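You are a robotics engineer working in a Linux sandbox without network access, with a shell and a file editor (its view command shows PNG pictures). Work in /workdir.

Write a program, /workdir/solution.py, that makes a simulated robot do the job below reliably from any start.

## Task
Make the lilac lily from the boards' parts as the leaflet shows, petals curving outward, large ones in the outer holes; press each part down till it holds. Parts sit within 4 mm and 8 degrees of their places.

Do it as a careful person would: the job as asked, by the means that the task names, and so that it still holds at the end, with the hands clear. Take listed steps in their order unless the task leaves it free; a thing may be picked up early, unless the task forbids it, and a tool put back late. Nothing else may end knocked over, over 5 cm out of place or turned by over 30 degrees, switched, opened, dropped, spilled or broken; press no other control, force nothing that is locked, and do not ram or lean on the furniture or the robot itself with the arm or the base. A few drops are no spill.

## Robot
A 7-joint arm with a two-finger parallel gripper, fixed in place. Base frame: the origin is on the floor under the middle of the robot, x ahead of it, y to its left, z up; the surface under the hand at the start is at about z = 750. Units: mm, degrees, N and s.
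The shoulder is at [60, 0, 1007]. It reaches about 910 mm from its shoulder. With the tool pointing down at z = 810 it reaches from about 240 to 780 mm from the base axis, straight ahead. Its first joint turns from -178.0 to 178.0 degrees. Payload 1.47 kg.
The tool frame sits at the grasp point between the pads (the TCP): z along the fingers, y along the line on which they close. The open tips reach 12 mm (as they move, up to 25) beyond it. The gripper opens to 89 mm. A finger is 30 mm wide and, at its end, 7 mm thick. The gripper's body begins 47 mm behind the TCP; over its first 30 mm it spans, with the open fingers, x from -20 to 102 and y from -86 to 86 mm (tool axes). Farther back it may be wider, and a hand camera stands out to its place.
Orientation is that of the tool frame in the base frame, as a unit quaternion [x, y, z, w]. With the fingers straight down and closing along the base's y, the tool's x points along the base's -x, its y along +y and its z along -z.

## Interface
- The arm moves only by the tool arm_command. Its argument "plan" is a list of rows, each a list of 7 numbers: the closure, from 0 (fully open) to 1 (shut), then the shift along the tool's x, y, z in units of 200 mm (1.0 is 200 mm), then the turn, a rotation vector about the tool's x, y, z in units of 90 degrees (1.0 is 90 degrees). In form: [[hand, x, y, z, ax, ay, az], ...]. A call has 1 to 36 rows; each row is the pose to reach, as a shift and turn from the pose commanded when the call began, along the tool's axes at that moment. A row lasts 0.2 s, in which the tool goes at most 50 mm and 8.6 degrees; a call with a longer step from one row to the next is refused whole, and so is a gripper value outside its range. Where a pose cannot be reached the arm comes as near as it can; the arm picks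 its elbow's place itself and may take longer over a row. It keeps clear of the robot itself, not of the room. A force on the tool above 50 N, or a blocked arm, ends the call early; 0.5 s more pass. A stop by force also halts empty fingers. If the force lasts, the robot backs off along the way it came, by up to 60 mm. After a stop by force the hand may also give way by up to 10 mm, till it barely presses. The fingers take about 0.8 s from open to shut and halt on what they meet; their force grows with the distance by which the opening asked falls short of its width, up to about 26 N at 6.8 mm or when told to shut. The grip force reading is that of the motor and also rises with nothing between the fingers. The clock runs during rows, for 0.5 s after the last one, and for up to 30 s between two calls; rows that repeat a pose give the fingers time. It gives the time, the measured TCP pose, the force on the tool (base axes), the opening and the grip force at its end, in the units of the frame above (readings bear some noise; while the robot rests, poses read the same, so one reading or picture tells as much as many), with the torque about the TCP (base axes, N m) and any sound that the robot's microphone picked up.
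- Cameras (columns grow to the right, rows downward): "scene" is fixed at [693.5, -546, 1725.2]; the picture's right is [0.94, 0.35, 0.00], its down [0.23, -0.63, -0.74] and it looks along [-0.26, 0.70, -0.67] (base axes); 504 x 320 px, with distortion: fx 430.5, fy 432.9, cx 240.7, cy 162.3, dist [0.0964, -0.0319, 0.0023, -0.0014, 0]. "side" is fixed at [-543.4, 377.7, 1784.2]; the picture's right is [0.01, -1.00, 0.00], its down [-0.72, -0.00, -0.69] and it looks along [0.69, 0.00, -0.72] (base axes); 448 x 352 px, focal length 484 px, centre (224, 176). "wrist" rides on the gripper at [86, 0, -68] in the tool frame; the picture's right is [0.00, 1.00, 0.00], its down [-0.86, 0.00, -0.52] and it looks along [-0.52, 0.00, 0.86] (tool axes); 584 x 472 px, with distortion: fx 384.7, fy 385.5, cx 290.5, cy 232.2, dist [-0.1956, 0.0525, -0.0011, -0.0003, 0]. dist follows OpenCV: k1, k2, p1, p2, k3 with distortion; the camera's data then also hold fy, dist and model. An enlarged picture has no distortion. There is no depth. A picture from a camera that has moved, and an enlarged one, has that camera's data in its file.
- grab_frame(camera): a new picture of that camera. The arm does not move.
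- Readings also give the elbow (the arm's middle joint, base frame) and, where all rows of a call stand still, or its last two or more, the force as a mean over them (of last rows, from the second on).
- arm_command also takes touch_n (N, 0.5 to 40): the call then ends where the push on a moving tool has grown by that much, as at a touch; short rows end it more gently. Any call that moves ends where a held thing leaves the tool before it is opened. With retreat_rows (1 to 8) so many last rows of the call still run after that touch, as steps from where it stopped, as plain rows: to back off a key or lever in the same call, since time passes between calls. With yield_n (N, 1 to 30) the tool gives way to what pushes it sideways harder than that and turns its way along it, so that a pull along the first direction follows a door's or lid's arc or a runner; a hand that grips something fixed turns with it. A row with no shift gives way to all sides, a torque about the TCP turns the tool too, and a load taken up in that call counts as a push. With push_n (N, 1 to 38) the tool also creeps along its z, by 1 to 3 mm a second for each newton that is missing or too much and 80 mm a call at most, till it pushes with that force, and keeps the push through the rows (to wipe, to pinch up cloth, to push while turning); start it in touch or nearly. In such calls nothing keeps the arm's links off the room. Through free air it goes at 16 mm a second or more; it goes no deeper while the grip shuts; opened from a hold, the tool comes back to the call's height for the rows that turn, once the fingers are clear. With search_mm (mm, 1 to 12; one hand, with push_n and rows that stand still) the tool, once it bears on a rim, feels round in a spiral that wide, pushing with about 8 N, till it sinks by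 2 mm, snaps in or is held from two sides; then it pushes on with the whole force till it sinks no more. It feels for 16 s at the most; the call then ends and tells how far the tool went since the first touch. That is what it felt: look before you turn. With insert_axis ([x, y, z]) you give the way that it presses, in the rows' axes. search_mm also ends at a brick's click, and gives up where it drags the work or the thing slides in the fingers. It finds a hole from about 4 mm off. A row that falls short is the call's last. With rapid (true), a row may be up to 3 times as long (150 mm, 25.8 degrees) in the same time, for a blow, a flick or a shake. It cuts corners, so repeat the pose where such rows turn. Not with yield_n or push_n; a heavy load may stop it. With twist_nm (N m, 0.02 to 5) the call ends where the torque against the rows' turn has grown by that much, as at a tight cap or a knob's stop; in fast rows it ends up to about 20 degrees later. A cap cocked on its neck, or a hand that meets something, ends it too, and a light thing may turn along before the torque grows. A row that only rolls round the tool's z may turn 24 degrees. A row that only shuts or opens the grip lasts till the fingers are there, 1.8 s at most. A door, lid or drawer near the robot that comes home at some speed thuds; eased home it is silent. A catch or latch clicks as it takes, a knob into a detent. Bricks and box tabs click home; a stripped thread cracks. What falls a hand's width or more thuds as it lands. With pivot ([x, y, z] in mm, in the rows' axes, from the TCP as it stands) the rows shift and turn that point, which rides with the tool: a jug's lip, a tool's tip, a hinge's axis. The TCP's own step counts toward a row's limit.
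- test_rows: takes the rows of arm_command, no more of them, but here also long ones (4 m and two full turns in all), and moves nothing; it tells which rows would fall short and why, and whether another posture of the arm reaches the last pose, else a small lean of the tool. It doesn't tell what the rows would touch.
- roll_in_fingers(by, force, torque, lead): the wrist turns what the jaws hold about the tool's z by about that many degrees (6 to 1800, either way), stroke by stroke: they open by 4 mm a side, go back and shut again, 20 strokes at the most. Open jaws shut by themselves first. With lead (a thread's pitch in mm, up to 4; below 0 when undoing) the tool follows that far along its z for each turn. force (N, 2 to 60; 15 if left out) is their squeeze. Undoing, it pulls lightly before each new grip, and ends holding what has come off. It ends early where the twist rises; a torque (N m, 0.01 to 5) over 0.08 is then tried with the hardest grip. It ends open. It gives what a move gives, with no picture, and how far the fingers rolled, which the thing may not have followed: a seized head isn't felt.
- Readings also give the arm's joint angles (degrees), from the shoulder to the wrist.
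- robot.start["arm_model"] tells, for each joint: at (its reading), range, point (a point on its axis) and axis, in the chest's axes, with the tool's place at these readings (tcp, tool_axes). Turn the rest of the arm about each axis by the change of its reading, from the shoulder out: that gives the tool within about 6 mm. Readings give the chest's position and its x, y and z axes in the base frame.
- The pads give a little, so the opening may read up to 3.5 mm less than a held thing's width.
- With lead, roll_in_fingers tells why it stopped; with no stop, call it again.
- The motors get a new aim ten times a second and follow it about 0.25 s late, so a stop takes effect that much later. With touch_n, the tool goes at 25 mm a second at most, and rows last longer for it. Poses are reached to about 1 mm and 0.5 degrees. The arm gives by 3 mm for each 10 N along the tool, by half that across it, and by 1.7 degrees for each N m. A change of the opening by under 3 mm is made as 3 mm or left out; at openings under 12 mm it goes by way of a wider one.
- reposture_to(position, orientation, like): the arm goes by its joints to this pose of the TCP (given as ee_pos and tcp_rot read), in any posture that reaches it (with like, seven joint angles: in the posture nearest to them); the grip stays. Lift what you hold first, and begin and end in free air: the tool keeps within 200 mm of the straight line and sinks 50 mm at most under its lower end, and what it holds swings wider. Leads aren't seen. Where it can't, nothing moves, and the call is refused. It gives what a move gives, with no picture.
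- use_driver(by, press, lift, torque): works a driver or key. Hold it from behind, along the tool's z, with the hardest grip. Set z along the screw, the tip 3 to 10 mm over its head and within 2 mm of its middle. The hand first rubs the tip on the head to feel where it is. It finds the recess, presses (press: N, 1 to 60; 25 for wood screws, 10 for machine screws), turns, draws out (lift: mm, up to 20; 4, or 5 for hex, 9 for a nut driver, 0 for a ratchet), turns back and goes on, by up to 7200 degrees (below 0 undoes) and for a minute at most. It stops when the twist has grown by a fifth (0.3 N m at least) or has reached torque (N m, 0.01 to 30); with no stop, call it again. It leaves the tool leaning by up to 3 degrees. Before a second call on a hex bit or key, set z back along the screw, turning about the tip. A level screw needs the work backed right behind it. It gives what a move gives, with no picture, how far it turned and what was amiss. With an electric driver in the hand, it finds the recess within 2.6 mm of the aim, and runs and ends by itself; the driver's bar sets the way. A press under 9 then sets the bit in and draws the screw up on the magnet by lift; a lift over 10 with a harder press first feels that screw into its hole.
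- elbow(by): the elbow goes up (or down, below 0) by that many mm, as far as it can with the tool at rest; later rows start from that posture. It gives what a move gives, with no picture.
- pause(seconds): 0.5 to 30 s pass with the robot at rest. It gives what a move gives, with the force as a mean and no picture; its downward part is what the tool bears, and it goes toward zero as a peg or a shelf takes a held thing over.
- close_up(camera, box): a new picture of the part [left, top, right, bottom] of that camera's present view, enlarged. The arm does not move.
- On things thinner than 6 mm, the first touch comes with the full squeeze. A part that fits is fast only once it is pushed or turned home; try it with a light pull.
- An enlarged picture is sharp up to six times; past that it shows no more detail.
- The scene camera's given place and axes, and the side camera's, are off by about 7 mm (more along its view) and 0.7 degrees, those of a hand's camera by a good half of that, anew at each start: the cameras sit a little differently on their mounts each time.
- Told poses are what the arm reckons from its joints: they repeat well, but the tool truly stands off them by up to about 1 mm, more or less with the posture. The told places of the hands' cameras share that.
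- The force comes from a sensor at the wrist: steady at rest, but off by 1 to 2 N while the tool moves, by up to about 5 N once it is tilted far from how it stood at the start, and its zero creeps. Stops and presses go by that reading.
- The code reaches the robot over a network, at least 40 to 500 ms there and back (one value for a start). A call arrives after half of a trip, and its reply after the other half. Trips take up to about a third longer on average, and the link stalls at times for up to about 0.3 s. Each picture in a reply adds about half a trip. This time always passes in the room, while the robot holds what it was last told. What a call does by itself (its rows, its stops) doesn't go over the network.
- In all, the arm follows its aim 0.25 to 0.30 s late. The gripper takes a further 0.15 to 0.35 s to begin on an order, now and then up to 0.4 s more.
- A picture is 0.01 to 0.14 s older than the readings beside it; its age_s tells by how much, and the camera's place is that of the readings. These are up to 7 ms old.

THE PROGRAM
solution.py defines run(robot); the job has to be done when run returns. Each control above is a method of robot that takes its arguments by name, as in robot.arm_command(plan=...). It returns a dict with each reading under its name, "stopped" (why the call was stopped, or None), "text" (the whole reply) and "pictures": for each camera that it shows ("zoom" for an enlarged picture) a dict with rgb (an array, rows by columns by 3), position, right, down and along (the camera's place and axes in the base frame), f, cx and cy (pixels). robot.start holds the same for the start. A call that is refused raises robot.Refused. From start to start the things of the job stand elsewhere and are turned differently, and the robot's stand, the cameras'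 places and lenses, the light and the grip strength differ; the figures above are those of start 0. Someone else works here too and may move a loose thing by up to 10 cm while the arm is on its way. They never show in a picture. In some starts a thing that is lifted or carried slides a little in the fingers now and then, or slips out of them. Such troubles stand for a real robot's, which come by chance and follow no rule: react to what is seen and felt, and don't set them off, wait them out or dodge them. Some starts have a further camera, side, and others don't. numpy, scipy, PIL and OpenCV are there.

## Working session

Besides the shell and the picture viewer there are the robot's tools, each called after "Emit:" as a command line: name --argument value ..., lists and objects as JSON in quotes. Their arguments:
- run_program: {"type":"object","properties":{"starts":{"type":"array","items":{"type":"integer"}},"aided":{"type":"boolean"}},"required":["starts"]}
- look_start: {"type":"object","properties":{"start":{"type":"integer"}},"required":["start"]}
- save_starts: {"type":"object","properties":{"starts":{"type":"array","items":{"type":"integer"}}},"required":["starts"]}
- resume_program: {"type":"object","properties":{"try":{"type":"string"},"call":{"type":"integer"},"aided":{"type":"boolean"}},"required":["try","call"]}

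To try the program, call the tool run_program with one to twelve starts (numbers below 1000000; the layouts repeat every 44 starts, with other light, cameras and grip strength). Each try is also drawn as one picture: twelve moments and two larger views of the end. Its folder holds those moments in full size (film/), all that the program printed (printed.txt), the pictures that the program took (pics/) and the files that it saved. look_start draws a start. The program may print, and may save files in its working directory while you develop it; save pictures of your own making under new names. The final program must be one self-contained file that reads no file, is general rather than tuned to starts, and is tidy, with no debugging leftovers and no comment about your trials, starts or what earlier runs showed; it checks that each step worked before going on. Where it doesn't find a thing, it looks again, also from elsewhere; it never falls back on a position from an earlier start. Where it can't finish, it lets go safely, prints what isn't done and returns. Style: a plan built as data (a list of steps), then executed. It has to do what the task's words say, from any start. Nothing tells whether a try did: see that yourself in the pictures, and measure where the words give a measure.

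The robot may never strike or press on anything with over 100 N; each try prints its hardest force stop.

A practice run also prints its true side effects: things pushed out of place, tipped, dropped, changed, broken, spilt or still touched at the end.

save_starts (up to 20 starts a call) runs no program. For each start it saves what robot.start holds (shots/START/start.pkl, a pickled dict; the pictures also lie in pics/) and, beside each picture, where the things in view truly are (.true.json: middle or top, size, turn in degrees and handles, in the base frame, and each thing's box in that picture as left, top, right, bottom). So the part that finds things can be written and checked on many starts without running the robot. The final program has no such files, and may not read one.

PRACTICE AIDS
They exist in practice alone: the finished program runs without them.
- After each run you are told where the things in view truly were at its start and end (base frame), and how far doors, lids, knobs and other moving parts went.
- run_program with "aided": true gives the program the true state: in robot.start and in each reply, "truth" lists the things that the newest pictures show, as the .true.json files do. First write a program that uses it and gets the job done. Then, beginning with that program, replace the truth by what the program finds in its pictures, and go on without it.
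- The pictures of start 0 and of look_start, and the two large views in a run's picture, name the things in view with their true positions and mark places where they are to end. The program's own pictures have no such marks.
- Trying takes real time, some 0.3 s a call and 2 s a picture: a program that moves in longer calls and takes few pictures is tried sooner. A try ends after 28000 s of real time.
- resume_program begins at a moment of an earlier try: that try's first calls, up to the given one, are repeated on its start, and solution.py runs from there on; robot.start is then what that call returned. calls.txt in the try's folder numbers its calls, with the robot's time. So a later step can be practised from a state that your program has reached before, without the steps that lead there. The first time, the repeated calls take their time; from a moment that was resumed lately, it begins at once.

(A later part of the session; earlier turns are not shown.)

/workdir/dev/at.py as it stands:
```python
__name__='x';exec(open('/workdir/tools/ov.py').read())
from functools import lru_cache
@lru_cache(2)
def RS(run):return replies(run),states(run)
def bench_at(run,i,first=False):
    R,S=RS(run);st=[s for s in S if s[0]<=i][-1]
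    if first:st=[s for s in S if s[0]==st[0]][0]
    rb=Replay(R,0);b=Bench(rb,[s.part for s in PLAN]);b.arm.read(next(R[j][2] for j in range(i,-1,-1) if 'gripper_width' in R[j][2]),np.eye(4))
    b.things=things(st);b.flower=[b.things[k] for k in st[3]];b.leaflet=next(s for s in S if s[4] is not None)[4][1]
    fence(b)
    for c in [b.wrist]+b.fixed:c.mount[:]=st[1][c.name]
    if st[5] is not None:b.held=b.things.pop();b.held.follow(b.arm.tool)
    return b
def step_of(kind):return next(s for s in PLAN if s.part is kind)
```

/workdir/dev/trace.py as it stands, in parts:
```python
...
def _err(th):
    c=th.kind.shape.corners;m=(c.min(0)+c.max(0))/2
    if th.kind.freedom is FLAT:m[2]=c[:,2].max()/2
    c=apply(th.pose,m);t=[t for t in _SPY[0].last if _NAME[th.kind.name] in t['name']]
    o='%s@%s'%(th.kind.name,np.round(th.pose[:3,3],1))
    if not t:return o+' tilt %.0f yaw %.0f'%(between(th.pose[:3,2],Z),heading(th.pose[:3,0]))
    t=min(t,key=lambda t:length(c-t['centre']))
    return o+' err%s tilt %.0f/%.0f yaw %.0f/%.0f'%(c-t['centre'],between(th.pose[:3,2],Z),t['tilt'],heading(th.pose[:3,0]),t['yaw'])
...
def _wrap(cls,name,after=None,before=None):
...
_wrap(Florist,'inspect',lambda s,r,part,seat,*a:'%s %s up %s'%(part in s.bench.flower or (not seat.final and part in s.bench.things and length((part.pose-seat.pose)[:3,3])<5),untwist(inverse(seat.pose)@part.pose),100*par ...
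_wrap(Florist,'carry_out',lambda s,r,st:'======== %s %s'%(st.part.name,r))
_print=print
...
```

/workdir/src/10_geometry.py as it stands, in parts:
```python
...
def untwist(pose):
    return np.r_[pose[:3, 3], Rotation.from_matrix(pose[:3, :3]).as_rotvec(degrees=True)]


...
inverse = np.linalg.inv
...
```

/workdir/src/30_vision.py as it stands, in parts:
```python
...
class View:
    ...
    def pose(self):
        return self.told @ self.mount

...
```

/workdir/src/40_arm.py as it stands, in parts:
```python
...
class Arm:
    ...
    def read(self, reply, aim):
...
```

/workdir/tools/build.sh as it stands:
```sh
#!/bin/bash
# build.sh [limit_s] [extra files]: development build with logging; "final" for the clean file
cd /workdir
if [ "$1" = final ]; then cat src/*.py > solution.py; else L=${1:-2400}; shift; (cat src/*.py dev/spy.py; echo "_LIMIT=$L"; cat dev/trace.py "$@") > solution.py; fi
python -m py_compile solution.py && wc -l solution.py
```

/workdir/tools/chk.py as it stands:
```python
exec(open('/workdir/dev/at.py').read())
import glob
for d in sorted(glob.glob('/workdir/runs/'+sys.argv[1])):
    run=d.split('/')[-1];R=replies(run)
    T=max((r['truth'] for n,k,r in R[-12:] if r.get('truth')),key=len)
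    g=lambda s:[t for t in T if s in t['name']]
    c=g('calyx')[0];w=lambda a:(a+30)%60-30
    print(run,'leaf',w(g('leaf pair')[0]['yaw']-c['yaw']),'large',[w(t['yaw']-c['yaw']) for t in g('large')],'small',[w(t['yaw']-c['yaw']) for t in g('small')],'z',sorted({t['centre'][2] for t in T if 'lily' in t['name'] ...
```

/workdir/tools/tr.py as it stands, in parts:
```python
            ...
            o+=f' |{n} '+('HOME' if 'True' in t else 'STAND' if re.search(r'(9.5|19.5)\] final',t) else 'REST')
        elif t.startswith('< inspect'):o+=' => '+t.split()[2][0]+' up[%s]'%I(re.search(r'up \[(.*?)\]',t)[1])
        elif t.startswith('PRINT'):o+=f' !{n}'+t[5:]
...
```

```bash
cd /workdir && cat src/80* src/90*
```

```text
# ---------------------------------------------------------------- doing it

SLIPS = list(product((0, 20, -20, 45, -45), (0, 12)))   # swivels and slides in the fingers to look for


class Florist:
    """Carries out the steps."""

    def __init__(self, bench):
        self.bench, self.arm = bench, bench.arm
        self.grip = self.lay_up = self.seen_opening = None
        self.knocked = False
        self.tried_grips, self.placings = [], []

    def make_room(self, step):
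        """Lays aside the petals that would be hard to grip once the flower stands beside them."""
        for _ in range(6):
            try:
                if not self.bench.held:
                    pick = next(filter(None, (self.clearing(step, part)
                                              for part in self.bench.loose_parts())), None)
                    if not pick:
                        return
                    self.pick_up(pick)
                self.put_down(step)
            except Setback as setback:
                print(f"making room: {setback}")

    def clearing(self, step, part):
        """The pick that takes a part out of the flower's way, if it has to go and can."""
        bench = self.bench
        if part.kind in BLADES and within(bench.the(HOLDER).middle, CROWDED - 20)(part.middle):
            later, now = (Planner(bench, step, part, in_bloom=in_bloom) for in_bloom in (True, False))
            pick = later.best_pick(later.stands(), [])
            if not pick or pick.cost > HANDY:
                return next(filter(None, (now.best_pick(seats, self.tried_grips)
                                          for seats in now.rests(part.pose[2, :3]))), None)
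        return None

    def carry_out(self, step):
        """Picks and places until a part is home, or another one is heard to come loose."""
        bench, home = self.bench, False
        self.tried_grips = []
        for _ in range(24):
            try:
                if not bench.held:
                    self.pick_up(self.choose_pick(step))
                home = self.put_down(step)
            except Setback as setback:
                print(f"{step.part.name}: {setback}")
            if home or bench.needs_review():
                return
        raise Stuck(f"the {step.part.name} could not be put in its place")

    def choose_pick(self, step):
        """The pick that takes a part farthest without being awkward, or one that clears the way."""
        bench = self.bench
        parts = bench.locate(step.part)
        neighbours = [other for other in bench.loose_parts() if other not in parts
                      and any(Space(part.skin).part_gap(other.skin) < 30 for part in parts)]
        for candidates, leeway, budget in ((parts, ROOMY, HANDY + 20 * len(self.tried_grips)),
                                           (parts + neighbours, ROOMY, np.inf), (parts, TIGHT, np.inf)):
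            planners = [Planner(bench, step, part, leeway) for part in candidates]
            for choices in zip_longest(*(p.destinations(p.part.pose[2, :3]) for p in planners)):
                picks = [planner.best_pick(seats, self.tried_grips)
                         for planner, seats in zip(planners, choices)]
                picks = [pick for pick in picks if pick and (pick.cost < budget or not pick.seat.depth)]
                if picks:
                    return min(picks, key=lambda pick: pick.cost)
        raise Stuck(f"no {step.part.name} could be {'gripped' if parts else 'found'}")

    def pick_up(self, pick):
        bench, arm, part = self.bench, self.arm, pick.part
        self.grip, self.placings, self.seen_opening, self.knocked = pick.grip, [], None, False
        self.tried_grips.append(pick.grip)
        if not bench.travel(pick.posture):
            raise Setback("there is no way to it")
        bench.open_wide()
        before = part.skin
        match = Fit([part], bench.views(before), bench.things, NUDGED).solve(4)
        if match < part.kind.likely or length(part.skin - before).mean() > 6:
            self.tried_grips.pop()
            bench.look_again(part.kind.colour, before.mean(0))
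            raise Setback("it was not where it had been seen")
        tool = pick_pose(part, pick.grip)[0]
        sunk = 1.5 - min(hand_height(tool, pick.opening), hand_height(tool, closed_opening(pick.grip)))
        tool = shift(max(0, sunk) * Z) @ tool
        arm.fingers(pick.opening)
        came_near, unloaded = arm.move(tool @ shift(-35 * Z)), arm.force[2]
        if not (came_near and arm.move(tool, 4, touch_n=5)) and length((tool - arm.tool)[:3, 3]) > 3:
            self.lose(part, "the fingers met something")
        arm.fingers(pick.grip.shut)
        arm.rows(np.zeros((3, 6)))
        bench.things.remove(part)
        bench.held, self.lay_up = part, part.pose[2, :3]
        self.limit_grip(HOME if pick.seat.depth else MOVE)
        part.pose, part.tool = arm.tool @ inverse(pick.grip.hold), arm.tool
        self.lift(tool, unloaded)
        self.check_hold()

    def lift(self, start, unloaded):
        """Lifts the gripped part, unless something heavier comes along."""
        arm = self.arm
        arm.move(shift(12 * Z) @ start, 5)
        if arm.force[2] < unloaded - 1.2:
            arm.move(start, 3, touch_n=12)
            self.lose(self.bench.held, "it is caught")
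        if not arm.move(shift(LIFT * Z) @ start, 10):
            arm.move(shift(LIFT * Z) @ start, 10)

    def feels_part(self):
        """A part that slides takes the load off the fingers for a moment, so they get time to follow."""
        arm = self.arm
        if arm.opening > 1.5 and arm.squeeze <= 0.35:
            arm.rows(np.zeros((3, 6)))
        return arm.opening > 1.5 and arm.squeeze > 0.35

    def check_hold(self, also=np.zeros((0, 3))):
        """Makes sure that the part is in the fingers. If it is bound for a hole, measures how it
        sits there, and returns the views, which also show the given points."""
        bench, arm, part = self.bench, self.arm, self.bench.held
        part.follow(arm.tool)
        part.scale = scale = np.clip(arm.opening / self.grip.width, FLATTEST, 1)
        expected, views = part.pose, bench.views(np.vstack([part.skin, also])) if self.grip.serves else []
        unchanged = abs(arm.opening - (self.seen_opening or self.grip.width)) < 2
        trials = ([([(0, 0)], 0.5)] * unchanged + [(SLIPS, 0.65)] if self.seen_opening
                  else [(SLIPS, part.kind.likely - 0.1 * self.feels_part())])
        for slips, needed in trials if views else []:
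            if self.fit_in_hand(views, slips) > needed:
                self.seen_opening, self.knocked = arm.opening, False
                self.check_roll()
                return views
            part.pose, part.scale = expected, scale
        if not self.feels_part():
            self.lose(part, "it is not in the fingers")
        if self.knocked or not unchanged:
            self.limit_grip(MOVE)
        return views

    def check_roll(self):
        """A petal that is held by its edges, and has rolled between the pads, gives way to a push."""
        arm, part, grip = self.arm, self.bench.held, self.grip
        if part.kind in BLADES and not grip.rolls:
            roll, share = between(arm.tool[:3, 1], (part.pose @ grip.hold)[:3, 1]), arm.opening / grip.width
            self.limit_grip(MOVE if share < 0.35 else STAND if share < 0.44 or roll > 10 else HOME)

    def limit_grip(self, use):
        self.grip = self.grip._replace(serves=min(use, self.grip.serves))

    def fit_in_hand(self, views, slips):
        """The part is squashed between the pads, and may have slid down or swivelled there."""
        bench, arm, part = self.bench, self.arm, self.bench.held
        downhill = np.degrees(np.arctan2(-arm.tool[2, 0], -arm.tool[2, 2]))
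        pads = arm.tool @ shift(12 * Z) @ spin(1, downhill)
        poses = [pads @ shift(slide * Z) @ spin(1, swivel) @ inverse(pads) @ part.pose
                 for swivel, slide in slips]
        freedom = CARRIED if self.seen_opening and part.kind not in BLADES else GRIPPED
        return best_fit(part, poses, views, bench.things, 8, freedom, pads)

    @property
    def hold(self):
        """The tool's pose as seen from the foot of the held part."""
        return inverse(self.bench.held.foot) @ self.bench.held.tool

    def lose(self, part, why):
        """Lets go, and looks where the part is now."""
        self.let_go()
        self.bench.forget(part)
        self.bench.look_again(part.kind.colour, np.r_[part.middle[:2], TABLE + 20], 300)
        raise Setback(why)

    def put_down(self, step):
        """Takes the held part home if it can, else to where it can be gripped better."""
        bench, arm, part = self.bench, self.arm, self.bench.held
        seat = self.carry(step)
        self.line_up(seat)
        arm.snapped, unloaded = False, arm.force[2]
        if seat.depth:
            self.insert(seat, unloaded)
        if seat.final and step.press:
            self.press_home(seat, step.press, unloaded)
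        else:
            self.lower(seat, 3 * (self.grip.rolls and seat.depth > 0), 4, 3)
        self.let_go()
        bench.open_wide()
        if seat.final and step.press and arm.snapped:
            bench.add_fast(part, seat.pose)
        elif self.inspect(part, seat) and seat.final and not step.press:
            bench.flower.append(part)
        return part in bench.flower

    def carry(self, step):
        """Carries the part to the best kind of seat that has not failed too often in this grip."""
        bench = self.bench
        bench.glance_at(bench.the(HOLDER), bench.fixed)
        planner = Planner(bench, step, bench.held, TIGHT)
        grip = self.grip._replace(lead=self.hold)
        for rank, seats in enumerate(planner.destinations(self.lay_up)):
            while seats and self.placings.count(rank) < 3:
                self.placings.append(rank)
                placing = planner.best_placing(seats, grip, self.arm.joints)
                if not placing:
                    break
                try:
                    if bench.travel(placing.posture):
                        return placing.seat
                except Setback:
                    self.check_hold()
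                    raise
                seats = [seat for seat in seats if seat is not placing.seat]
        self.set_down()
        self.lose(bench.held, "there was nowhere to take it")

    def set_down(self):
        """Lowers the held part till it rests on something."""
        arm, part = self.arm, self.bench.held
        part.follow(arm.tool)
        arm.move_by((TABLE + 2 - part.skin[:, 2].min()) * Z, 5, touch_n=3)

    def above(self, seat, height):
        return shift(height * Z) @ seat.pose @ self.hold

    def foot_offset(self, seat):
        return (self.arm.tool @ inverse(self.hold) - seat.pose)[:3, 3]

    def sight(self, seat):
        """Measures the held part and its seat in the same pictures."""
        bench, planned = self.bench, seat.pose
        around = np.vstack([thing.skin for thing in bench.group(seat.base)])
        views = self.check_hold(around[length(around - planned[:3, 3]) < 70])
        if seat.depth:
            bench.confirm(seat.base, views)
        if length((seat.pose - planned)[:3, 3]) > 10:
            self.back_out(seat, "its seat has been moved")
        if self.grip.serves < seat.demand or turn_between(self.above(seat, 0), self.arm.tool) > 25:
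            self.back_out(seat, "it has turned in the fingers")

    def line_up(self, seat):
        """Brings the part over the seat. One that is to be laid down may touch down early."""
        arm = self.arm
        for _ in range(4):
            self.sight(seat)
            goal = self.above(seat, seat.depth + HOVER)
            near = length((goal - arm.tool)[:3, 3]) < 30 and turn_between(goal, arm.tool) < 10
            if not arm.move(goal, 5, touch_n=4):
                break
            if near:
                return
        if seat.depth:
            self.back_out(seat, "it could not be lined up")

    def lower(self, seat, height, force, step):
        """Goes down to a height over the seat, or to a touch; tells whether it got there."""
        self.arm.move_by((height - self.foot_offset(seat)[2]) * Z, step, touch_n=force)
        return self.foot_offset(seat)[2] < height + 2

    def insert(self, seat, unloaded):
        """Starts the part on its way in, and looks that it is in.

        Feeling round for a hole drags a board along, so there it is left to a second try.
        """
        arm, may_feel = self.arm, seat.final or self.placings[-1] in self.placings[:-1]
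        self.lower(seat, seat.depth - 9, 3, 2)
        for options in ({}, {"search_mm": 4})[:1 + may_feel]:
            if self.foot_offset(seat)[2] > seat.depth - 4:
                arm.press(6, unloaded, **options)
        self.sight(seat)
        offset = self.foot_offset(seat)
        if offset[2] > seat.depth - 4 or length(offset[:2]) > 6:
            self.back_out(seat, "it did not find the hole")

    def press_home(self, seat, force, unloaded):
        """Presses till the part, and all under it, has snapped in. A part that jams is left there."""
        arm, opening = self.arm, self.arm.opening
        if self.lower(seat, -7, 4, 3) and not arm.snapped:
            self.back_out(seat, "it met nothing to snap into")
        if not arm.snapped:
            arm.press(force, unloaded)
        seated = abs(self.foot_offset(seat)[2]) < 4 and abs(arm.opening - opening) < 2
        if seated and arm.snaps <= len(self.bench.pressed_parts()):
            arm.press(force + 8, unloaded)
        if not arm.snapped and arm.move_by(8 * Z, 1, touch_n=5):
            self.back_out(seat, "it did not snap in")

    def back_out(self, seat, why):
        self.knocked = True
        self.arm.move_by((seat.depth + HOVER + 20 - self.foot_offset(seat)[2]) * Z, 10)
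        raise Setback(why)

    def let_go(self):
        """Opens the fingers and draws the hand back till it is clear."""
        bench, arm, part = self.bench, self.arm, self.bench.held
        if part:
            part.pose, part.scale = arm.tool @ inverse(self.hold), 1.0
            bench.things.append(part)
            bench.held = None
            arm.fingers(release_opening(self.grip))
        arm.move(arm.aim @ shift(-bench.space().way_out(arm.tool, arm.opening) * Z), 12)

    def inspect(self, part, seat):
        """Looks where a part has ended up that was let go; tells whether it is upright on the seat."""
        bench, spot = self.bench, apply(seat.pose, part.kind.shape.middle)
        poses = [seat.pose, part.pose]
        views = bench.views(np.vstack([surroundings(spot, 75), part.skin]))
        if seat.depth:
            bench.confirm(seat.base, views)
            poses += [seat.pose @ spin(2, yaw) for yaw in range(0, 360, 20)]
        if coloured_share(views, part.kind.colour, part.skin)[1].mean() < 1.7:
            views = bench.look_at(spot, 230, views)
        match = best_fit(part, poses, views, bench.things)
        if match < part.kind.likely + 0.2:
            part.pose, views = seat.pose, bench.survey(spot, 280)
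            bench.find_again(seat.base, views)
            match = best_fit(part, [seat.pose, *poses], views, bench.things)
        if match < part.kind.likely:
            bench.forget(part)
            bench.find_parts(part.kind.colour, views, spot, 170)
            return False
        return between(part.pose[:3, 2], Z) < 6 and length((part.pose - seat.pose)[:3, 3]) < 4

    def withdraw(self, step):
        """Lays down what is still held, and takes the hand clear."""
        bench, arm = self.bench, self.arm
        if bench.held:
            self.placings = []
            self.limit_grip(MOVE)
            with suppress(Setback, Stuck):
                self.put_down(step)
        if bench.held:
            self.set_down()
            self.let_go()
        bench.reaches(tucked(arm.joints))


# ---------------------------------------------------------------- the plan

# A part goes on a base, in one of the places (spot on the base, turn from the thing it is facing),
# goes on or in by depth, and is pressed with so many newtons till it snaps; with 0, it slides home.
Step = namedtuple("Step", "part base facing places depth press")


def any_turn(height, every=15):
    return [(height * Z, yaw) for yaw in range(0, 360, every)]


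def curving_outward(radius, first):
    return [(spot, heading(spot) - 90) for spot in ring(radius, first, 20.5)]


PLAN = [Step(STEM, HOLDER, HOLDER, any_turn(20), 30, 22),
        Step(LEAVES, STEM, STEM, any_turn(75), 65, 0),
        Step(CALYX, STEM, LEAVES, any_turn(126, 60), 14, 26),
        *[Step(LARGE, CALYX, CALYX, curving_outward(16.5, 90), 17.5, 16)] * 3,
        *[Step(SMALL, CALYX, CALYX, curving_outward(10.5, 30), 17.5, 16)] * 3,
        Step(STAMENS, CALYX, CALYX, any_turn(20.5), 17.5, 16)]


def outstanding(bench):
    """The steps whose parts are not in the flower."""
    built = [thing.kind for thing in bench.flower]
    return [step for k, step in enumerate(PLAN) if PLAN[:k + 1].count(step) > built.count(step.part)]


def run(robot):
    bench = Bench(robot, [step.part for step in PLAN])
    florist, step = Florist(bench), PLAN[0]
    try:
        bench.take_stock()
        florist.make_room(step)
        for _ in range(25):
            step = outstanding(bench)[0]
            florist.carry_out(step)
            if bench.needs_review() or not outstanding(bench):
                bench.review()
            if not outstanding(bench):
                break
    except (Setback, Stuck) as trouble:
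        print(trouble)
    florist.withdraw(step)
    if outstanding(bench):
        print("Not done:", ", ".join(step.part.name for step in outstanding(bench)))
    else:
        print("The lily is complete.")
```

```bash
cd /workdir && python - <<'E'
p='dev/trace.py';s=open(p).read()
s=s.replace("_wrap(Florist,'carry_out'","""_wrap(Bench,'add_fast',lambda s,r,part,pose:'%s %s up %s'%(part in s.flower,untwist(inverse(pose)@part.pose),100*part.pose[2,:3]))
_wrap(Bench,'misfit',lambda s,r,part,v:'%.2f %s'%(r,_err(part)))
_wrap(Bench,'align_cameras',lambda s,r,*a:'%s'%[untwist(c.mount) for c in s.cameras])
_wrap(Bench,'review',lambda s,r:'%d in flower'%len(s.flower))
_wrap(Florist,'carry_out'""")
open(p,'w').write(s)
p='tools/tr.py';s=open(p).read()
s=s.replace("elif t.startswith('< inspect')","elif t.startswith('< misfit'):o+=' mf'+t.split()[2]\n        elif t.startswith(('< inspect','< add_fast'))")
open(p,'w').write(s)
E
tools/build.sh 3000
```

```text
2204 solution.py
```

Emit:
run_program --starts '[66,14,10,57,28,58,54,45]' --aided true

```text
start 66: the program ran to its end; ended at 929 s after 803 calls; force stops 0; side effects: none; picture: runs/036_start66/film.png
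truly, at the start (base frame, mm): iron stem holder middle [548.0, 371.0, 775.0], turned -127.0 degrees; green leaf pair middle [649.0, 259.0, 762.0], turned 34.0 degrees; large lily petal middle [287.0, 555.0, 761.0], turned 60.0 degrees; large lily petal middle [360.0, 481.0, 767.0], turned 1.0 degrees; large lily petal middle [384.0, 336.0, 764.0], turned 45.0 degrees; small lily petal middle [193.0, 503.0, 757.0], turned 105.0 degrees; small lily petal middle [295.0, 423.0, 802.0], turned -45.0 degrees; small lily petal middle [299.0, 330.0, 753.0], turned -150.0 degrees; taped lily stem middle [686.0, 160.0, 828.0], turned -29.0 degrees; green lily calyx middle [672.0, 61.0, 777.0], turned 27.0 degrees; white lily stamen bunch middle [786.0, 19.0, 811.0], turned -29.0 degrees
truly, at the end (base frame, mm): iron stem holder middle [548.0, 371.0, 775.0], turned -127.0 degrees; green leaf pair middle [548.0, 371.0, 857.0], turned 0.0 degrees; large lily petal middle [546.0, 419.0, 955.0], turned 2.0 degrees; large lily petal middle [592.0, 350.0, 955.0], turned -114.0 degrees; large lily petal middle [507.0, 344.0, 955.0], turned 123.0 degrees; small lily petal middle [549.0, 344.0, 961.0], turned -180.0 degrees; small lily petal middle [571.0, 386.0, 961.0], turned -54.0 degrees; small lily petal middle [524.0, 383.0, 961.0], turned 64.0 degrees; taped lily stem middle [548.0, 371.0, 840.0], turned -38.0 degrees; green lily calyx middle [548.0, 371.0, 915.0], turned 2.0 degrees; white lily stamen bunch middle [548.0, 371.0, 970.0], turned 12.0 degrees
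truly, parts that move: glue gun switch turns from -12 (shut) to 12 (open) degrees: 12 at the start, 12 to 12 on the way, 12 at the end; glue gun trigger turns from 0 (shut) to 22 (open) degrees: -0 at the start, -0 to -0 on the way, -0 at the end
317 397s large petal: it is caught
355 445s large petal: it did not find the hole
754 875s stamen bunch: it was not where it had been seen
801 928s The lily is complete.

start 14: the program ran to its end; ended at 760 s after 730 calls; force stops 0; side effects: none; picture: runs/036_start14/film.png
truly, at the start (base frame, mm): iron stem holder middle [484.0, 394.0, 775.0], turned -148.0 degrees; green leaf pair middle [487.0, 141.0, 762.0], turned -24.0 degrees; large lily petal middle [195.0, 636.0, 757.0], turned 111.0 degrees; large lily petal middle [106.0, 452.0, 761.0], turned -166.0 degrees; large lily petal middle [358.0, 498.0, 757.0], turned 85.0 degrees; small lily petal middle [242.0, 535.0, 760.0], turned -156.0 degrees; small lily petal middle [320.0, 359.0, 753.0], turned 4.0 degrees; small lily petal middle [185.0, 438.0, 767.0], turned 123.0 degrees; taped lily stem middle [580.0, 294.0, 828.0], turned -31.0 degrees; green lily calyx middle [684.0, 205.0, 777.0], turned 64.0 degrees; white lily stamen bunch middle [676.0, 150.0, 811.0], turned -31.0 degrees; stem board middle [637.0, 221.0, 768.0], turned -31.0 degrees
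truly, at the end (base frame, mm): iron stem holder middle [484.0, 394.0, 775.0], turned -148.0 degrees; green leaf pair middle [485.0, 393.0, 857.0], turned -12.0 degrees; large lily petal middle [531.0, 409.0, 955.0], turned -72.0 degrees; large lily petal middle [447.0, 425.0, 955.0], turned 52.0 degrees; large lily petal middle [474.0, 346.0, 955.0], turned 168.0 degrees; small lily petal middle [458.0, 386.0, 961.0], turned 108.0 degrees; small lily petal middle [505.0, 376.0, 961.0], turned -131.0 degrees; small lily petal middle [491.0, 420.0, 961.0], turned -16.0 degrees; taped lily stem middle [484.0, 394.0, 840.0], turned -30.0 degrees; green lily calyx middle [484.0, 394.0, 915.0], turned 48.0 degrees; white lily stamen bunch middle [484.0, 394.0, 970.0], turned -34.0 degrees; lily leaflet middle [564.0, 614.0, 926.0], turned -43.0 degrees; petal board middle [205.0, 475.0, 763.0], turned -45.0 degrees
truly, parts that move: glue gun trigger turns from 0 (shut) to 22 (open) degrees: -0 at the start, -0 to -0 on the way, -0 at the end
298 324s large petal: it has turned in the fingers
392 414s large petal: it did not find the hole
730 760s The lily is complete.

start 10: the program ran to its end; ended at 946 s after 706 calls; force stops 0; side effects: none; picture: runs/036_start10/film.png
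truly, at the start (base frame, mm): iron stem holder middle [528.0, -27.0, 775.0], turned -157.0 degrees; green leaf pair middle [386.0, -431.0, 762.0], turned -168.0 degrees; large lily petal middle [486.0, 374.0, 757.0], turned 139.0 degrees; large lily petal middle [348.0, 269.0, 770.0], turned 10.0 degrees; large lily petal middle [414.0, 212.0, 765.0], turned -43.0 degrees; small lily petal middle [326.0, 391.0, 758.0], turned -85.0 degrees; small lily petal middle [282.0, 195.0, 755.0], turned -1.0 degrees; small lily petal middle [333.0, 72.0, 753.0], turned -96.0 degrees; taped lily stem middle [468.0, -158.0, 828.0], turned -87.0 degrees; green lily calyx middle [367.0, -114.0, 769.0], turned 172.0 degrees; white lily stamen bunch middle [402.0, -318.0, 811.0], turned -87.0 degrees; stem board middle [439.0, -246.0, 768.0], turned -87.0 degrees; lily leaflet middle [773.0, 98.0, 926.0], turned -88.0 degrees; lilac pipe cleaner middle [812.0, -114.0, 778.0]; tan rubber band middle [651.0, -401.0, 751.0]; lilac pipe cleaner middle [812.0, -111.0, 768.0]
truly, at the end (base frame, mm): iron stem holder middle [528.0, -27.0, 775.0], turned -157.0 degrees; green leaf pair middle [528.0, -27.0, 857.0], turned -146.0 degrees; large lily petal middle [549.0, 17.0, 955.0], turned -25.0 degrees; large lily petal middle [479.0, -30.0, 955.0], turned 94.0 degrees; large lily petal middle [555.0, -67.0, 955.0], turned -146.0 degrees; small lily petal middle [512.0, -5.0, 961.0], turned 35.0 degrees; small lily petal middle [555.0, -25.0, 961.0], turned -84.0 degrees; small lily petal middle [516.0, -51.0, 961.0], turned 153.0 degrees; taped lily stem middle [528.0, -27.0, 840.0], turned -114.0 degrees; green lily calyx middle [528.0, -27.0, 915.0], turned 94.0 degrees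; white lily stamen bunch middle [528.0, -27.0, 970.0], turned -64.0 degrees; lily leaflet middle [773.0, 98.0, 926.0], turned -88.0 degrees
truly, parts that move: glue gun trigger turns from 0 (shut) to 22 (open) degrees: -0 at the start, -0 to -0 on the way, -0 at the end
290 400s large petal: it is caught
314 437s large petal: it is caught
703 946s The lily is complete.

start 57: the program ran to its end; ended at 773 s after 731 calls; force stops 0; side effects: none; picture: runs/036_start57/film.png
truly, at the start (base frame, mm): iron stem holder middle [533.0, 323.0, 775.0], turned -33.0 degrees; green leaf pair middle [696.0, 111.0, 770.0], turned 78.0 degrees; large lily petal middle [211.0, 475.0, 774.0], turned 123.0 degrees; large lily petal middle [281.0, 467.0, 796.0], turned -46.0 degrees; large lily petal middle [340.0, 433.0, 765.0], turned -116.0 degrees; small lily petal middle [134.0, 447.0, 763.0], turned -103.0 degrees; small lily petal middle [382.0, 351.0, 753.0], turned -39.0 degrees; small lily petal middle [268.0, 328.0, 757.0], turned -127.0 degrees; taped lily stem middle [612.0, 134.0, 828.0], turned -40.0 degrees; green lily calyx middle [512.0, 118.0, 773.0], turned -132.0 degrees; white lily stamen bunch middle [683.0, -24.0, 811.0], turned -40.0 degrees; stem board middle [656.0, 52.0, 768.0], turned -40.0 degrees
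truly, at the end (base frame, mm): iron stem holder middle [533.0, 323.0, 775.0], turned -33.0 degrees; green leaf pair middle [534.0, 323.0, 857.0], turned 89.0 degrees; large lily petal middle [558.0, 365.0, 955.0], turned -29.0 degrees; large lily petal middle [558.0, 281.0, 955.0], turned -150.0 degrees; large lily petal middle [485.0, 323.0, 955.0], turned 90.0 degrees; small lily petal middle [561.0, 323.0, 961.0], turned -90.0 degrees; small lily petal middle [519.0, 346.0, 961.0], turned 32.0 degrees; small lily petal middle [520.0, 299.0, 961.0], turned 150.0 degrees; taped lily stem middle [533.0, 323.0, 840.0], turned -51.0 degrees; green lily calyx middle [533.0, 323.0, 915.0], turned 90.0 degrees; white lily stamen bunch middle [533.0, 323.0, 970.0], turned -39.0 degrees; lily leaflet middle [613.0, 546.0, 926.0], turned -47.0 degrees; petal board middle [256.0, 438.0, 763.0], turned -47.0 degrees
truly, parts that move: glue gun switch turns from -12 (shut) to 12 (open) degrees: 12 at the start, 12 to 12 on the way, 12 at the end
164 196s calyx: it has turned in the fingers
445 491s small petal: it did not find the hole
602 642s small petal: it was not where it had been seen
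730 773s The lily is complete.

start 28: the program ran to its end; ended at 1132 s after 899 calls; force stops 0; side effects: none; picture: runs/036_start28/film.png
truly, at the start (base frame, mm): iron stem holder middle [452.0, 337.0, 775.0], turned -40.0 degrees; green leaf pair middle [651.0, 123.0, 770.0], turned -105.0 degrees; large lily petal middle [115.0, 546.0, 757.0], turned 133.0 degrees; large lily petal middle [233.0, 454.0, 796.0], turned -41.0 degrees; large lily petal middle [310.0, 196.0, 757.0], turned 45.0 degrees; small lily petal middle [138.0, 340.0, 757.0], turned 14.0 degrees; small lily petal middle [177.0, 404.0, 761.0], turned 54.0 degrees; small lily petal middle [287.0, 334.0, 757.0], turned 4.0 degrees; taped lily stem middle [541.0, 143.0, 828.0], turned -28.0 degrees; green lily calyx middle [546.0, 59.0, 777.0], turned -117.0 degrees; white lily stamen bunch middle [645.0, 4.0, 811.0], turned -28.0 degrees; stem board middle [602.0, 73.0, 768.0], turned -28.0 degrees
truly, at the end (base frame, mm): iron stem holder middle [452.0, 337.0, 775.0], turned -40.0 degrees; green leaf pair middle [452.0, 337.0, 857.0], turned -106.0 degrees; large lily petal middle [417.0, 304.0, 955.0], turned 133.0 degrees; large lily petal middle [499.0, 322.0, 955.0], turned -109.0 degrees; large lily petal middle [441.0, 384.0, 955.0], turned 14.0 degrees; small lily petal middle [472.0, 356.0, 961.0], turned -46.0 degrees; small lily petal middle [459.0, 311.0, 961.0], turned -167.0 degrees; small lily petal middle [426.0, 344.0, 961.0], turned 75.0 degrees; taped lily stem middle [452.0, 337.0, 840.0], turned -24.0 degrees; green lily calyx middle [452.0, 337.0, 915.0], turned -106.0 degrees; white lily stamen bunch middle [452.0, 337.0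, 970.0], turned -22.0 degrees; lily leaflet middle [577.0, 584.0, 926.0], turned -47.0 degrees; petal board middle [194.0, 399.0, 763.0], turned -35.0 degrees
truly, parts that move: glue gun trigger turns from 0 (shut) to 22 (open) degrees: -0 at the start, -0 to -0 on the way, -0 at the end; glue gun switch turns from -12 (shut) to 12 (open) degrees: 12 at the start, 12 to 12 on the way, 12 at the end
87 122s leaf pair: it did not find the hole
361 446s small petal: it did not find the hole
542 676s small petal: the fingers met something
596 746s small petal: it did not find the hole
613 778s small petal: it did not find the hole
633 811s small petal: it did not find the hole
683 872s small petal: it did not find the hole
701 891s small petal: it did not find the hole
717 922s small petal: it did not find the hole
766 978s small petal: it is not in the fingers
893 1132s The lily is complete.

start 58: the program ran to its end; ended at 1291 s after 860 calls; force stops 0; side effects: none; picture: runs/036_start58/film.png
truly, at the start (base frame, mm): iron stem holder middle [484.0, 394.0, 775.0], turned -148.0 degrees; green leaf pair middle [487.0, 141.0, 762.0], turned -24.0 degrees; large lily petal middle [195.0, 636.0, 757.0], turned 111.0 degrees; large lily petal middle [106.0, 452.0, 761.0], turned -166.0 degrees; large lily petal middle [358.0, 498.0, 757.0], turned 85.0 degrees; small lily petal middle [242.0, 535.0, 760.0], turned -156.0 degrees; small lily petal middle [320.0, 359.0, 753.0], turned 4.0 degrees; small lily petal middle [185.0, 438.0, 767.0], turned 123.0 degrees; taped lily stem middle [580.0, 294.0, 828.0], turned -31.0 degrees; green lily calyx middle [684.0, 205.0, 777.0], turned 64.0 degrees; white lily stamen bunch middle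 [676.0, 150.0, 811.0], turned -31.0 degrees; petal board middle [208.0, 477.0, 763.0], turned -45.0 degrees; lily leaflet middle [564.0, 614.0, 926.0], turned -43.0 degrees; green floral tape roll middle [152.0, 781.0, 756.0], turned -45.0 degrees
truly, at the end (base frame, mm): iron stem holder middle [484.0, 394.0, 775.0], turned -148.0 degrees; green leaf pair middle [485.0, 394.0, 857.0], turned -16.0 degrees; large lily petal middle [469.0, 348.0, 955.0], turned 160.0 degrees; large lily petal middle [532.0, 404.0, 955.0], turned -79.0 degrees; large lily petal middle [452.0, 430.0, 955.0], turned 42.0 degrees; small lily petal middle [458.0, 388.0, 961.0], turned 102.0 degrees; small lily petal middle [502.0, 374.0, 961.0], turned -140.0 degrees; small lily petal middle [492.0, 420.0, 961.0], turned -15.0 degrees; taped lily stem middle [484.0, 394.0, 840.0], turned -32.0 degrees; green lily calyx middle [484.0, 394.0, 915.0], turned -77.0 degrees; white lily stamen bunch middle [484.0, 394.0, 970.0], turned 7.0 degrees; lily leaflet middle [564.0, 614.0, 926.0], turned -43.0 degrees; petal board middle [207.0, 478.0, 763.0], turned -44.0 degrees
129 226s calyx: it has turned in the fingers
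374 603s large petal: it did not find the hole
459 723s small petal: it has turned in the fingers
705 1071s small petal: it is not in the fingers
859 1291s The lily is complete.

start 54: the program ran to its end; ended at 797 s after 710 calls; force stops 0; side effects: none; picture: runs/036_start54/film.png
truly, at the start (base frame, mm): iron stem holder middle [528.0, -27.0, 775.0], turned -157.0 degrees; green leaf pair middle [386.0, -431.0, 762.0], turned -168.0 degrees; large lily petal middle [486.0, 374.0, 757.0], turned 139.0 degrees; large lily petal middle [348.0, 269.0, 770.0], turned 10.0 degrees; large lily petal middle [414.0, 212.0, 765.0], turned -43.0 degrees; small lily petal middle [326.0, 391.0, 758.0], turned -85.0 degrees; small lily petal middle [282.0, 195.0, 755.0], turned -1.0 degrees; small lily petal middle [333.0, 72.0, 753.0], turned -96.0 degrees; taped lily stem middle [468.0, -158.0, 828.0], turned -87.0 degrees; green lily calyx middle [367.0, -114.0, 769.0], turned 172.0 degrees; white lily stamen bunch middle [402.0, -318.0, 811.0], turned -87.0 degrees; petal board middle [371.0, 274.0, 763.0], turned -77.0 degrees; lily leaflet middle [773.0, 98.0, 926.0], turned -88.0 degrees; stem board middle [439.0, -246.0, 768.0], turned -87.0 degrees
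truly, at the end (base frame, mm): iron stem holder middle [528.0, -27.0, 775.0], turned -157.0 degrees; green leaf pair middle [528.0, -27.0, 857.0], turned -151.0 degrees; large lily petal middle [479.0, -27.0, 955.0], turned 90.0 degrees; large lily petal middle [552.0, 15.0, 955.0], turned -30.0 degrees; large lily petal middle [552.0, -69.0, 955.0], turned -151.0 degrees; small lily petal middle [514.0, -4.0, 961.0], turned 31.0 degrees; small lily petal middle [514.0, -50.0, 961.0], turned 148.0 degrees; small lily petal middle [555.0, -26.0, 961.0], turned -88.0 degrees; taped lily stem middle [528.0, -27.0, 840.0], turned -77.0 degrees; green lily calyx middle [528.0, -27.0, 915.0], turned 89.0 degrees; white lily stamen bunch middle [528.0, -27.0, 970.0], turned -63.0 degrees; lily leaflet middle [773.0, 98.0, 926.0], turned -88.0 degrees
truly, parts that move: glue gun trigger turns from 0 (shut) to 22 (open) degrees: -0 at the start, -0 to -0 on the way, -0 at the end
329 389s large petal: it is not in the fingers
710 797s The lily is complete.

start 45: the program ran to its end; ended at 1168 s after 749 calls; force stops 0; side effects: none; picture: runs/036_start45/film.png
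truly, at the start (base frame, mm): iron stem holder middle [588.0, 317.0, 775.0], turned -131.0 degrees; green leaf pair middle [524.0, 173.0, 762.0], turned -123.0 degrees; large lily petal middle [258.0, 564.0, 762.0], turned -160.0 degrees; large lily petal middle [378.0, 464.0, 757.0], turned 71.0 degrees; large lily petal middle [413.0, 434.0, 757.0], turned -141.0 degrees; small lily petal middle [155.0, 477.0, 753.0], turned 149.0 degrees; small lily petal middle [289.0, 281.0, 753.0], turned -112.0 degrees; small lily petal middle [200.0, 352.0, 753.0], turned 48.0 degrees; taped lily stem middle [660.0, 177.0, 828.0], turned -53.0 degrees; green lily calyx middle [568.0, 1.0, 769.0], turned -118.0 degrees; white lily stamen bunch middle [695.0, 8.0, 811.0], turned -53.0 degrees; petal board middle [279.0, 407.0, 763.0], turned -45.0 degrees; lily leaflet middle [632.0, 562.0, 926.0], turned -42.0 degrees
truly, at the end (base frame, mm): iron stem holder middle [588.0, 317.0, 775.0], turned -131.0 degrees; green leaf pair middle [588.0, 317.0, 857.0], turned -121.0 degrees; large lily petal middle [588.0, 365.0, 955.0], turned 0.0 degrees; large lily petal middle [630.0, 292.0, 955.0], turned -121.0 degrees; large lily petal middle [545.0, 293.0, 955.0], turned 119.0 degrees; small lily petal middle [565.0, 331.0, 961.0], turned 60.0 degrees; small lily petal middle [289.0, 281.0, 753.0], turned -112.0 degrees; small lily petal middle [587.0, 290.0, 961.0], turned 178.0 degrees; taped lily stem middle [588.0, 317.0, 840.0], turned -51.0 degrees; green lily calyx middle [588.0, 317.0, 915.0], turned -121.0 degrees; white lily stamen bunch middle [695.0, 8.0, 811.0], turned -53.0 degrees; stem board middle [685.0, 88.0, 768.0], turned -53.0 degrees
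559 862s small petal: it did not find the hole
569 873s small petal: it has turned in the fingers
746 1162s no small petal could be found
747 1168s Not done: small petal, stamen bunch
```

```bash
cd /workdir && cp -r src src036 && python tools/tr.py '036_start45' '036_start28' '036_start58'; python tools/chk.py '036*'
```

```text
== 036_start45
27 stem c10 up[3 2 100] h[0 0 135] w6.0 t2: 5.9/27.1 m.68 [2 1 4 -1 2 -3] |44 HOME 5.9/27.1 m.66 [1 0 0 0 -2 -3] press 5.9/26.9 m.77 [-3 0 -2 0 0 -3] press SNAP F13@56 => T up[0 0 100] ***116.9s
61 leaf c14 up[0 1 100] h[0 0 30] w14.0 t0: 12.9/1.5 m.67 [0 0 0 0 0 0] |80 HOME => F up[0 1 100] ***164.7s
95 calyx c12 up[2 -1 100] h[0 0 42] w45.9 t1: 45.8/27.6 m.62 [0 0 1 1 0 0] |113 HOME press SNAP F16@124 F9@125 => T up[1 0 100] ***228.7s
138 large c62 up[-96 -1 26] h[-15 26 63] w13.3 t24: 5.2/26.4 m.47 [-1 0 -1 -2 0 2] |157 STAND => T up[-2 -12 99]
191 large c15 up[-2 -12 99] h[0 29 76] w37.3 t7: 17.1/28.7 m.54 [0 0 1 2 -1 2] |208 HOME press SNAP F10@219 mf0.15 => T up[0 0 100] ***355.9s
228 large c84 up[-90 -26 34] h[-20 22 60] w12.6 t28: 4.5/25.9 m.73 [0 0 1 -5 -3 7] |246 STAND => T up[-1 -11 99]
261 large c14 up[-1 -11 99] h[0 29 76] w37.3 t6: 17.5/24.1 m.59 [0 0 2 1 0 2] |280 HOME press SNAP F11@291 mf0.13 => T up[0 0 100] ***462.2s
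308 large c77 up[-91 -24 34] h[-14 25 62] w13.3 t30: 5.2/26.5 m.52 [-1 0 1 -2 0 3] |327 STAND => T up[-1 -10 100]
357 large c23 up[-1 -10 100] h[0 29 76] w37.3 t6: 17.1/27.7 m.51 [0 0 1 0 0 1] |375 HOME press SNAP F10@386 mf0.28 => T up[0 0 100] ***610.1s
395 small c74 up[-83 -52 21] h[-19 10 67] w11.6 t33: 4.5/25.7 m.50 [1 0 0 -6 -1 4] |414 STAND => T up[0 -9 100]
448 small c55 up[0 -9 100] h[0 14 89] w27.1 t10: 12.9/27.9 m.57 [0 0 1 0 0 -1] |466 HOME press SNAP F10@481 mf0.07 => T up[0 0 100] ***746.9s
489 small c42 up[-82 -52 22] h[-26 10 88] w6.5 t0: 3.1/25.1 m [0 0 0 0 0 0] |504 REST => F up[-84 -50 21]
524 small c64 up[-84 -50 21] h[-17 10 66] w11.6 t32: 4.5/26.3 m.47 [0 0 0 -4 -2 6] |542 STAND press !559 small petal: it did not find the hole |562 STAND !569 small petal: it has turned in the fingers |573 REST => F up[-84 -50 21]
581 small c101 up[-84 -50 21] h[-17 10 66] w11.6 t32: 4.5/26.5 m.65 [0 0 0 -4 -1 4] |601 STAND => T up[-2 -10 99]
635 small c55 up[-2 -10 99] h[0 14 89] w27.1 t9: 12.9/27.8 m.59 [0 0 1 0 0 -1] |654 HOME press SNAP F10@669 mf0.10 => T up[0 0 100] ***1027.8s !746 no small petal could be found !747 Not done: small petal, stamen bunch
== 036_start28
26 stem c11 up[2 2 100] h[0 0 134] w5.8 t2: 5.5/27.1 m.88 [1 2 0 0 0 1] |43 HOME press SNAP F10@54 => T up[0 0 100] ***88.7s
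59 leaf c17 up[0 1 100] h[0 0 30] w14.0 t1: 12.6/1.0 m.91 [0 2 2 0 0 -1] |78 HOME !87 leaf pair: it did not find the hole |90 HOME => F up[0 -1 100] ***136.7s
105 calyx c13 up[1 2 100] h[0 0 42] w45.9 t1: 45.5/27.7 m.64 [1 1 0 0 2 2] |122 HOME press press SNAP F15@134 F7@135 => T up[0 2 100] ***187.0s
147 large c19 up[-1 -7 100] h[0 22 72] w37.3 t4: 17.8/25.3 m.83 [0 0 1 -1 1 0] |166 HOME 17.8/25.3 m.73 [-1 1 4 1 -2 -3] press press SNAP F10@178 mf0.30 => T up[0 0 100] ***235.9s
186 large c69 up[-90 -26 34] h[-14 25 62] w13.3 t31: 5.2/26.5 m.78 [2 1 -1 -1 -5 5] |205 STAND => T up[-1 -5 100]
220 large c22 up[-1 -5 100] h[0 29 76] w37.3 t3: 17.0/27.3 m.81 [1 0 0 -1 0 -1] |239 HOME press SNAP F10@250 mf0.14 => T up[0 0 100] ***318.8s
257 large c72 up[-91 -25 33] h[-14 25 62] w13.3 t31: 5.2/27.0 m.82 [-1 1 1 -3 -3 2] |278 STAND 5.2/27.0 m.75 [0 1 2 -3 1 4] => T up[-3 -16 99]
293 large c17 up[-3 -16 99] h[0 29 76] w37.3 t9: 17.8/28.0 m.90 [0 1 2 -1 0 -3] |312 HOME press SNAP F10@323 mf0.06 => T up[0 0 100] ***407.9s
331 small c75 up[-78 -54 32] h[-22 15 75] w12.5 t30: 4.4/25.2 m.87 [-1 1 -3 -4 6 7] |350 STAND press !361 small petal: it did not find the hole |364 STAND press SEARCH 4.1/26.3 m.62 [-1 1 -2 -4 3 9] => T up[1 -10 100]
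382 small c53 up[1 -10 100] h[0 14 89] w27.1 t9: 12.9/27.7 m.91 [0 1 0 1 0 0] |401 HOME press SNAP F8@416 mf0.38 => T up[0 0 100] ***519.0s
424 small c48 up[-78 -54 32] h[-27 -10 56] w6.2 t0: 3.7/25.4 m [0 0 0 0 0 0] |440 REST => F up[-83 -51 22]
448 small c68 up[-83 -51 22] h[-22 11 69] w11.6 t32: 4.4/25.8 m.81 [0 0 -3 -6 1 6] |466 STAND 4.4/25.8 m.71 [2 0 -2 -8 -2 7] press => T up[4 -10 99]
482 small c58 up[4 -10 99] h[0 5 86] w27.1 t25: 12.9/28.2 m.92 [0 1 2 0 0 -1] |501 HOME press SNAP F10@516 mf0.23 => T up[0 0 100] ***647.1s
524 small c176 up[-84 -51 20] h[-27 8 61] w10.8 t2: !542 small petal: the fingers met something
542 small c54 up[-83 -52 20] h[-26 -6 61] w7.1 t25: 4.1/25.6 m [0 0 0 0 0 0] |556 REST => F up[-83 -52 22]
564 small c66 up[-83 -52 22] h[-22 11 69] w11.6 t32: 4.4/25.7 m.79 [0 0 -2 -7 1 5] |583 STAND press 4.4/25.6 m.57 [2 0 0 -7 -3 7] !596 small petal: it did not find the hole |599 STAND press SEARCH F8@608 !613 small petal: it did not find the hole |616 STAND press SEARCH F8@628 !633 small petal: it did not find the hole |638 REST 4.4/26.3 m.89 [1 1 -3 -3 -5 8] => F up[-84 -51 20]
649 small c103 up[-84 -51 20] h[-22 11 69] w11.6 t33: 4.4/26.2 m.89 [2 0 -2 -7 -4 6] |672 STAND press !683 small petal: it did not find the hole |686 STAND 4.4/26.3 m.80 [5 0 -2 -8 -7 6] press SEARCH !701 small petal: it did not find the hole |704 STAND press SEARCH F7@713 !717 small petal: it did not find the hole |722 REST 4.4/26.2 m.87 [3 1 -5 -4 -3 9] => F up[-84 -51 20]
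733 small c96 up[-84 -51 20] h[-19 4 51] w9.2 t18: 4.1/25.7 m.82 [-1 1 0 2 2 3] !766 small petal: it is not in the fingers
766 small c102 up[-83 -52 21] h[-18 7 60] w10.4 t12: 4.4/25.6 m.80 [0 0 0 0 2 3] |786 STAND 4.4/25.8 m.73 [1 -1 1 -1 -2 3] => T up[4 -11 99]
801 small c59 up[4 -11 99] h[0 14 89] w27.1 t9: 12.9/28.1 m.86 [0 1 1 -1 0 -1] |822 HOME press SNAP F10@837 F7@838 mf0.05 => T up[0 0 100] ***1074.0s
845 stamen c27 up[-1 0 100] h[0 0 105] w20.0 t1: 20.7/28.0 m.68 [0 1 1 0 1 -1] |864 HOME press SNAP F10@879 => T up[0 0 100] ***1121.2s mf0.35 mf0.07 mf0.14 mf0.15 mf0.09 mf0.23 !893 The lily is complete.
== 036_start58
26 stem c9 up[2 2 100] h[0 0 134] w5.8 t2: 6.0/26.7 m.88 [0 -1 0 0 0 0] |43 HOME press SNAP F12@54 => T up[0 0 100] ***117.8s
60 leaf c15 up[0 -3 100] h[0 0 30] w14.0 t2: 12.5/1.8 m.81 [0 -1 1 0 0 0] |79 HOME => F up[1 -1 100] ***162.2s
94 calyx c77 up[53 77 -35] h[10 10 28] w46.0 t23: 48.4/28.0 m.60 [-1 0 1 0 6 4] |114 HOME press SEARCH !129 calyx: it has turned in the fingers |134 REST => F up[55 75 -36]
153 calyx c14 up[4 1 100] h[0 0 42] w46.0 t2: 45.5/27.0 m.73 [0 0 0 1 0 0] |171 HOME press SNAP F14@182 F9@183 => T up[2 0 100] ***328.0s
196 large c64 up[-91 -25 33] h[-14 25 62] w13.3 t31: 5.2/26.5 m.85 [-1 -1 1 -1 0 2] |215 STAND => T up[0 -6 100]
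230 large c15 up[0 -6 100] h[0 22 72] w37.3 t3: 17.2/27.7 m.85 [1 -1 1 -1 0 0] |249 HOME 17.2/27.6 m.86 [1 -1 1 -3 -1 -4] press SNAP F10@260 mf0.12 => T up[0 0 100] ***438.7s
268 large c69 up[-90 -27 34] h[-14 19 57] w12.6 t29: 5.2/26.3 m.81 [0 -1 2 -2 -5 6] |288 STAND => T up[-4 -10 99]
306 large c14 up[-4 -10 99] h[0 22 72] w37.3 t6: 17.2/25.7 m.88 [0 -1 2 0 0 0] |324 HOME 17.2/25.7 m.88 [1 0 2 7 -2 3] press SNAP F10@335 mf0.21 => T up[0 0 100] ***550.9s
343 large c72 up[-95 -22 20] h[-14 25 62] w13.3 t35: 5.2/26.3 m.72 [0 -1 0 1 -2 6] |363 STAND 5.2/26.3 m.66 [0 0 1 3 -2 9] press !374 large petal: it did not find the hole |377 STAND 5.2/26.6 m.69 [1 0 2 4 -2 14] press => T up[-4 -12 99]
397 large c18 up[-4 -12 99] h[0 22 75] w37.3 t7: 17.2/28.1 m.86 [0 -1 2 1 0 0] |415 HOME press SNAP F10@426 mf0.18 => T up[0 0 100] ***680.3s
435 small c72 up[16 -96 24] h[0 10 91] w27.1 t46: 12.7/28.1 m.91 [0 -1 1 -1 0 0] |455 HOME !459 small petal: it has turned in the fingers |464 REST => F up[-21 -97 15]
480 small c62 up[-83 -51 21] h[-17 10 66] w11.6 t32: 4.4/25.9 m.83 [-2 0 0 -1 2 5] |497 STAND press => T up[-6 -11 99]
513 small c47 up[-6 -11 99] h[0 14 89] w27.1 t9: 12.7/28.1 m.90 [0 -1 2 0 0 1] |532 HOME press SNAP F10@547 mf0.14 => T up[0 0 100] ***864.6s
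556 small c62 up[-82 -53 22] h[-17 13 72] w12.5 t35: 4.4/25.7 m.80 [1 -1 -3 -2 3 4] |578 STAND => T up[1 -10 100]
596 small c47 up[1 -10 100] h[0 14 89] w27.1 t9: 12.7/27.7 m.86 [0 -1 0 -1 0 0] |614 HOME press SNAP F10@629 mf0.23 => T up[0 0 100] ***977.2s
637 small c84 up[-83 -51 24] h[-20 5 56] w9.7 t26: 3.6/25.1 m.80 [0 -1 -1 -2 1 4] |656 STAND 3.9/26.1 m.73 [-2 1 -2 2 2 5] => T up[-1 -13 99]
671 small c55 up[-1 -13 99] h[0 12 91] w27.1 t7: 12.7/27.9 m.76 [0 0 2 0 -1 2] !705 small petal: it is not in the fingers
705 small c74 up[2 97 -25] h[-7 50 90] w7.7 t38: 3.1/25.0 m.04 [0 0 0 0 0 0] |719 REST => F up[-79 61 9]
736 small c61 up[90 -40 20] h[19 10 67] w11.6 t31: 4.7/25.9 m.74 [3 0 -2 6 -6 -2] |754 STAND 4.7/25.8 m.60 [3 -1 -3 5 -9 -4] => T up[-1 -11 99]
769 small c51 up[-1 -11 99] h[0 14 89] w27.1 t9: 12.7/27.6 m.90 [0 -1 1 0 0 2] |788 HOME press SNAP F10@803 mf0.33 => T up[0 0 100] ***1221.5s
811 stamen c24 up[0 0 100] h[0 0 105] w19.8 t0: 20.3/28.2 m.62 [1 0 1 0 0 -1] |830 HOME press SNAP F10@845 F7@846 => T up[0 0 100] ***1277.3s mf0.20 mf0.25 mf0.21 mf0.14 mf0.22 mf0.19 !859 The lily is complete.
036_start10 leaf 0.0 large [1.0, 0.0, 0.0] small [1.0, 2.0, -1.0] z [840.0, 857.0, 915.0, 926.0, 955.0, 961.0, 970.0] tilt 0 stamen 22.0
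036_start14 leaf 0.0 large [0.0, 4.0, 0.0] small [0.0, 1.0, -4.0] z [840.0, 857.0, 915.0, 926.0, 955.0, 961.0, 970.0] tilt 0 stamen -22.0
036_start28 leaf 0.0 large [-1.0, -3.0, 0.0] small [0.0, -1.0, 1.0] z [840.0, 857.0, 915.0, 926.0, 955.0, 961.0, 970.0] tilt 0 stamen 24.0
036_start45 leaf 0.0 large [1.0, 0.0, 0.0] small [1.0, 9.0, -1.0] z [753.0, 811.0, 840.0, 857.0, 915.0, 955.0, 961.0] tilt 78 stamen 8.0
036_start54 leaf 0.0 large [1.0, 1.0, 0.0] small [2.0, -1.0, 3.0] z [840.0, 857.0, 915.0, 926.0, 955.0, 961.0, 970.0] tilt 0 stamen 28.0
036_start57 leaf -1.0 large [1.0, 0.0, 0.0] small [0.0, 2.0, 0.0] z [840.0, 857.0, 915.0, 926.0, 955.0, 961.0, 970.0] tilt 0 stamen -9.0
036_start58 leaf 1.0 large [-3.0, -2.0, -1.0] small [-1.0, -3.0, 2.0] z [840.0, 857.0, 915.0, 926.0, 955.0, 961.0, 970.0] tilt 0 stamen 24.0
036_start66 leaf -2.0 large [0.0, 4.0, 1.0] small [-2.0, 4.0, 2.0] z [840.0, 857.0, 915.0, 926.0, 955.0, 961.0, 970.0] tilt 0 stamen 10.0
```

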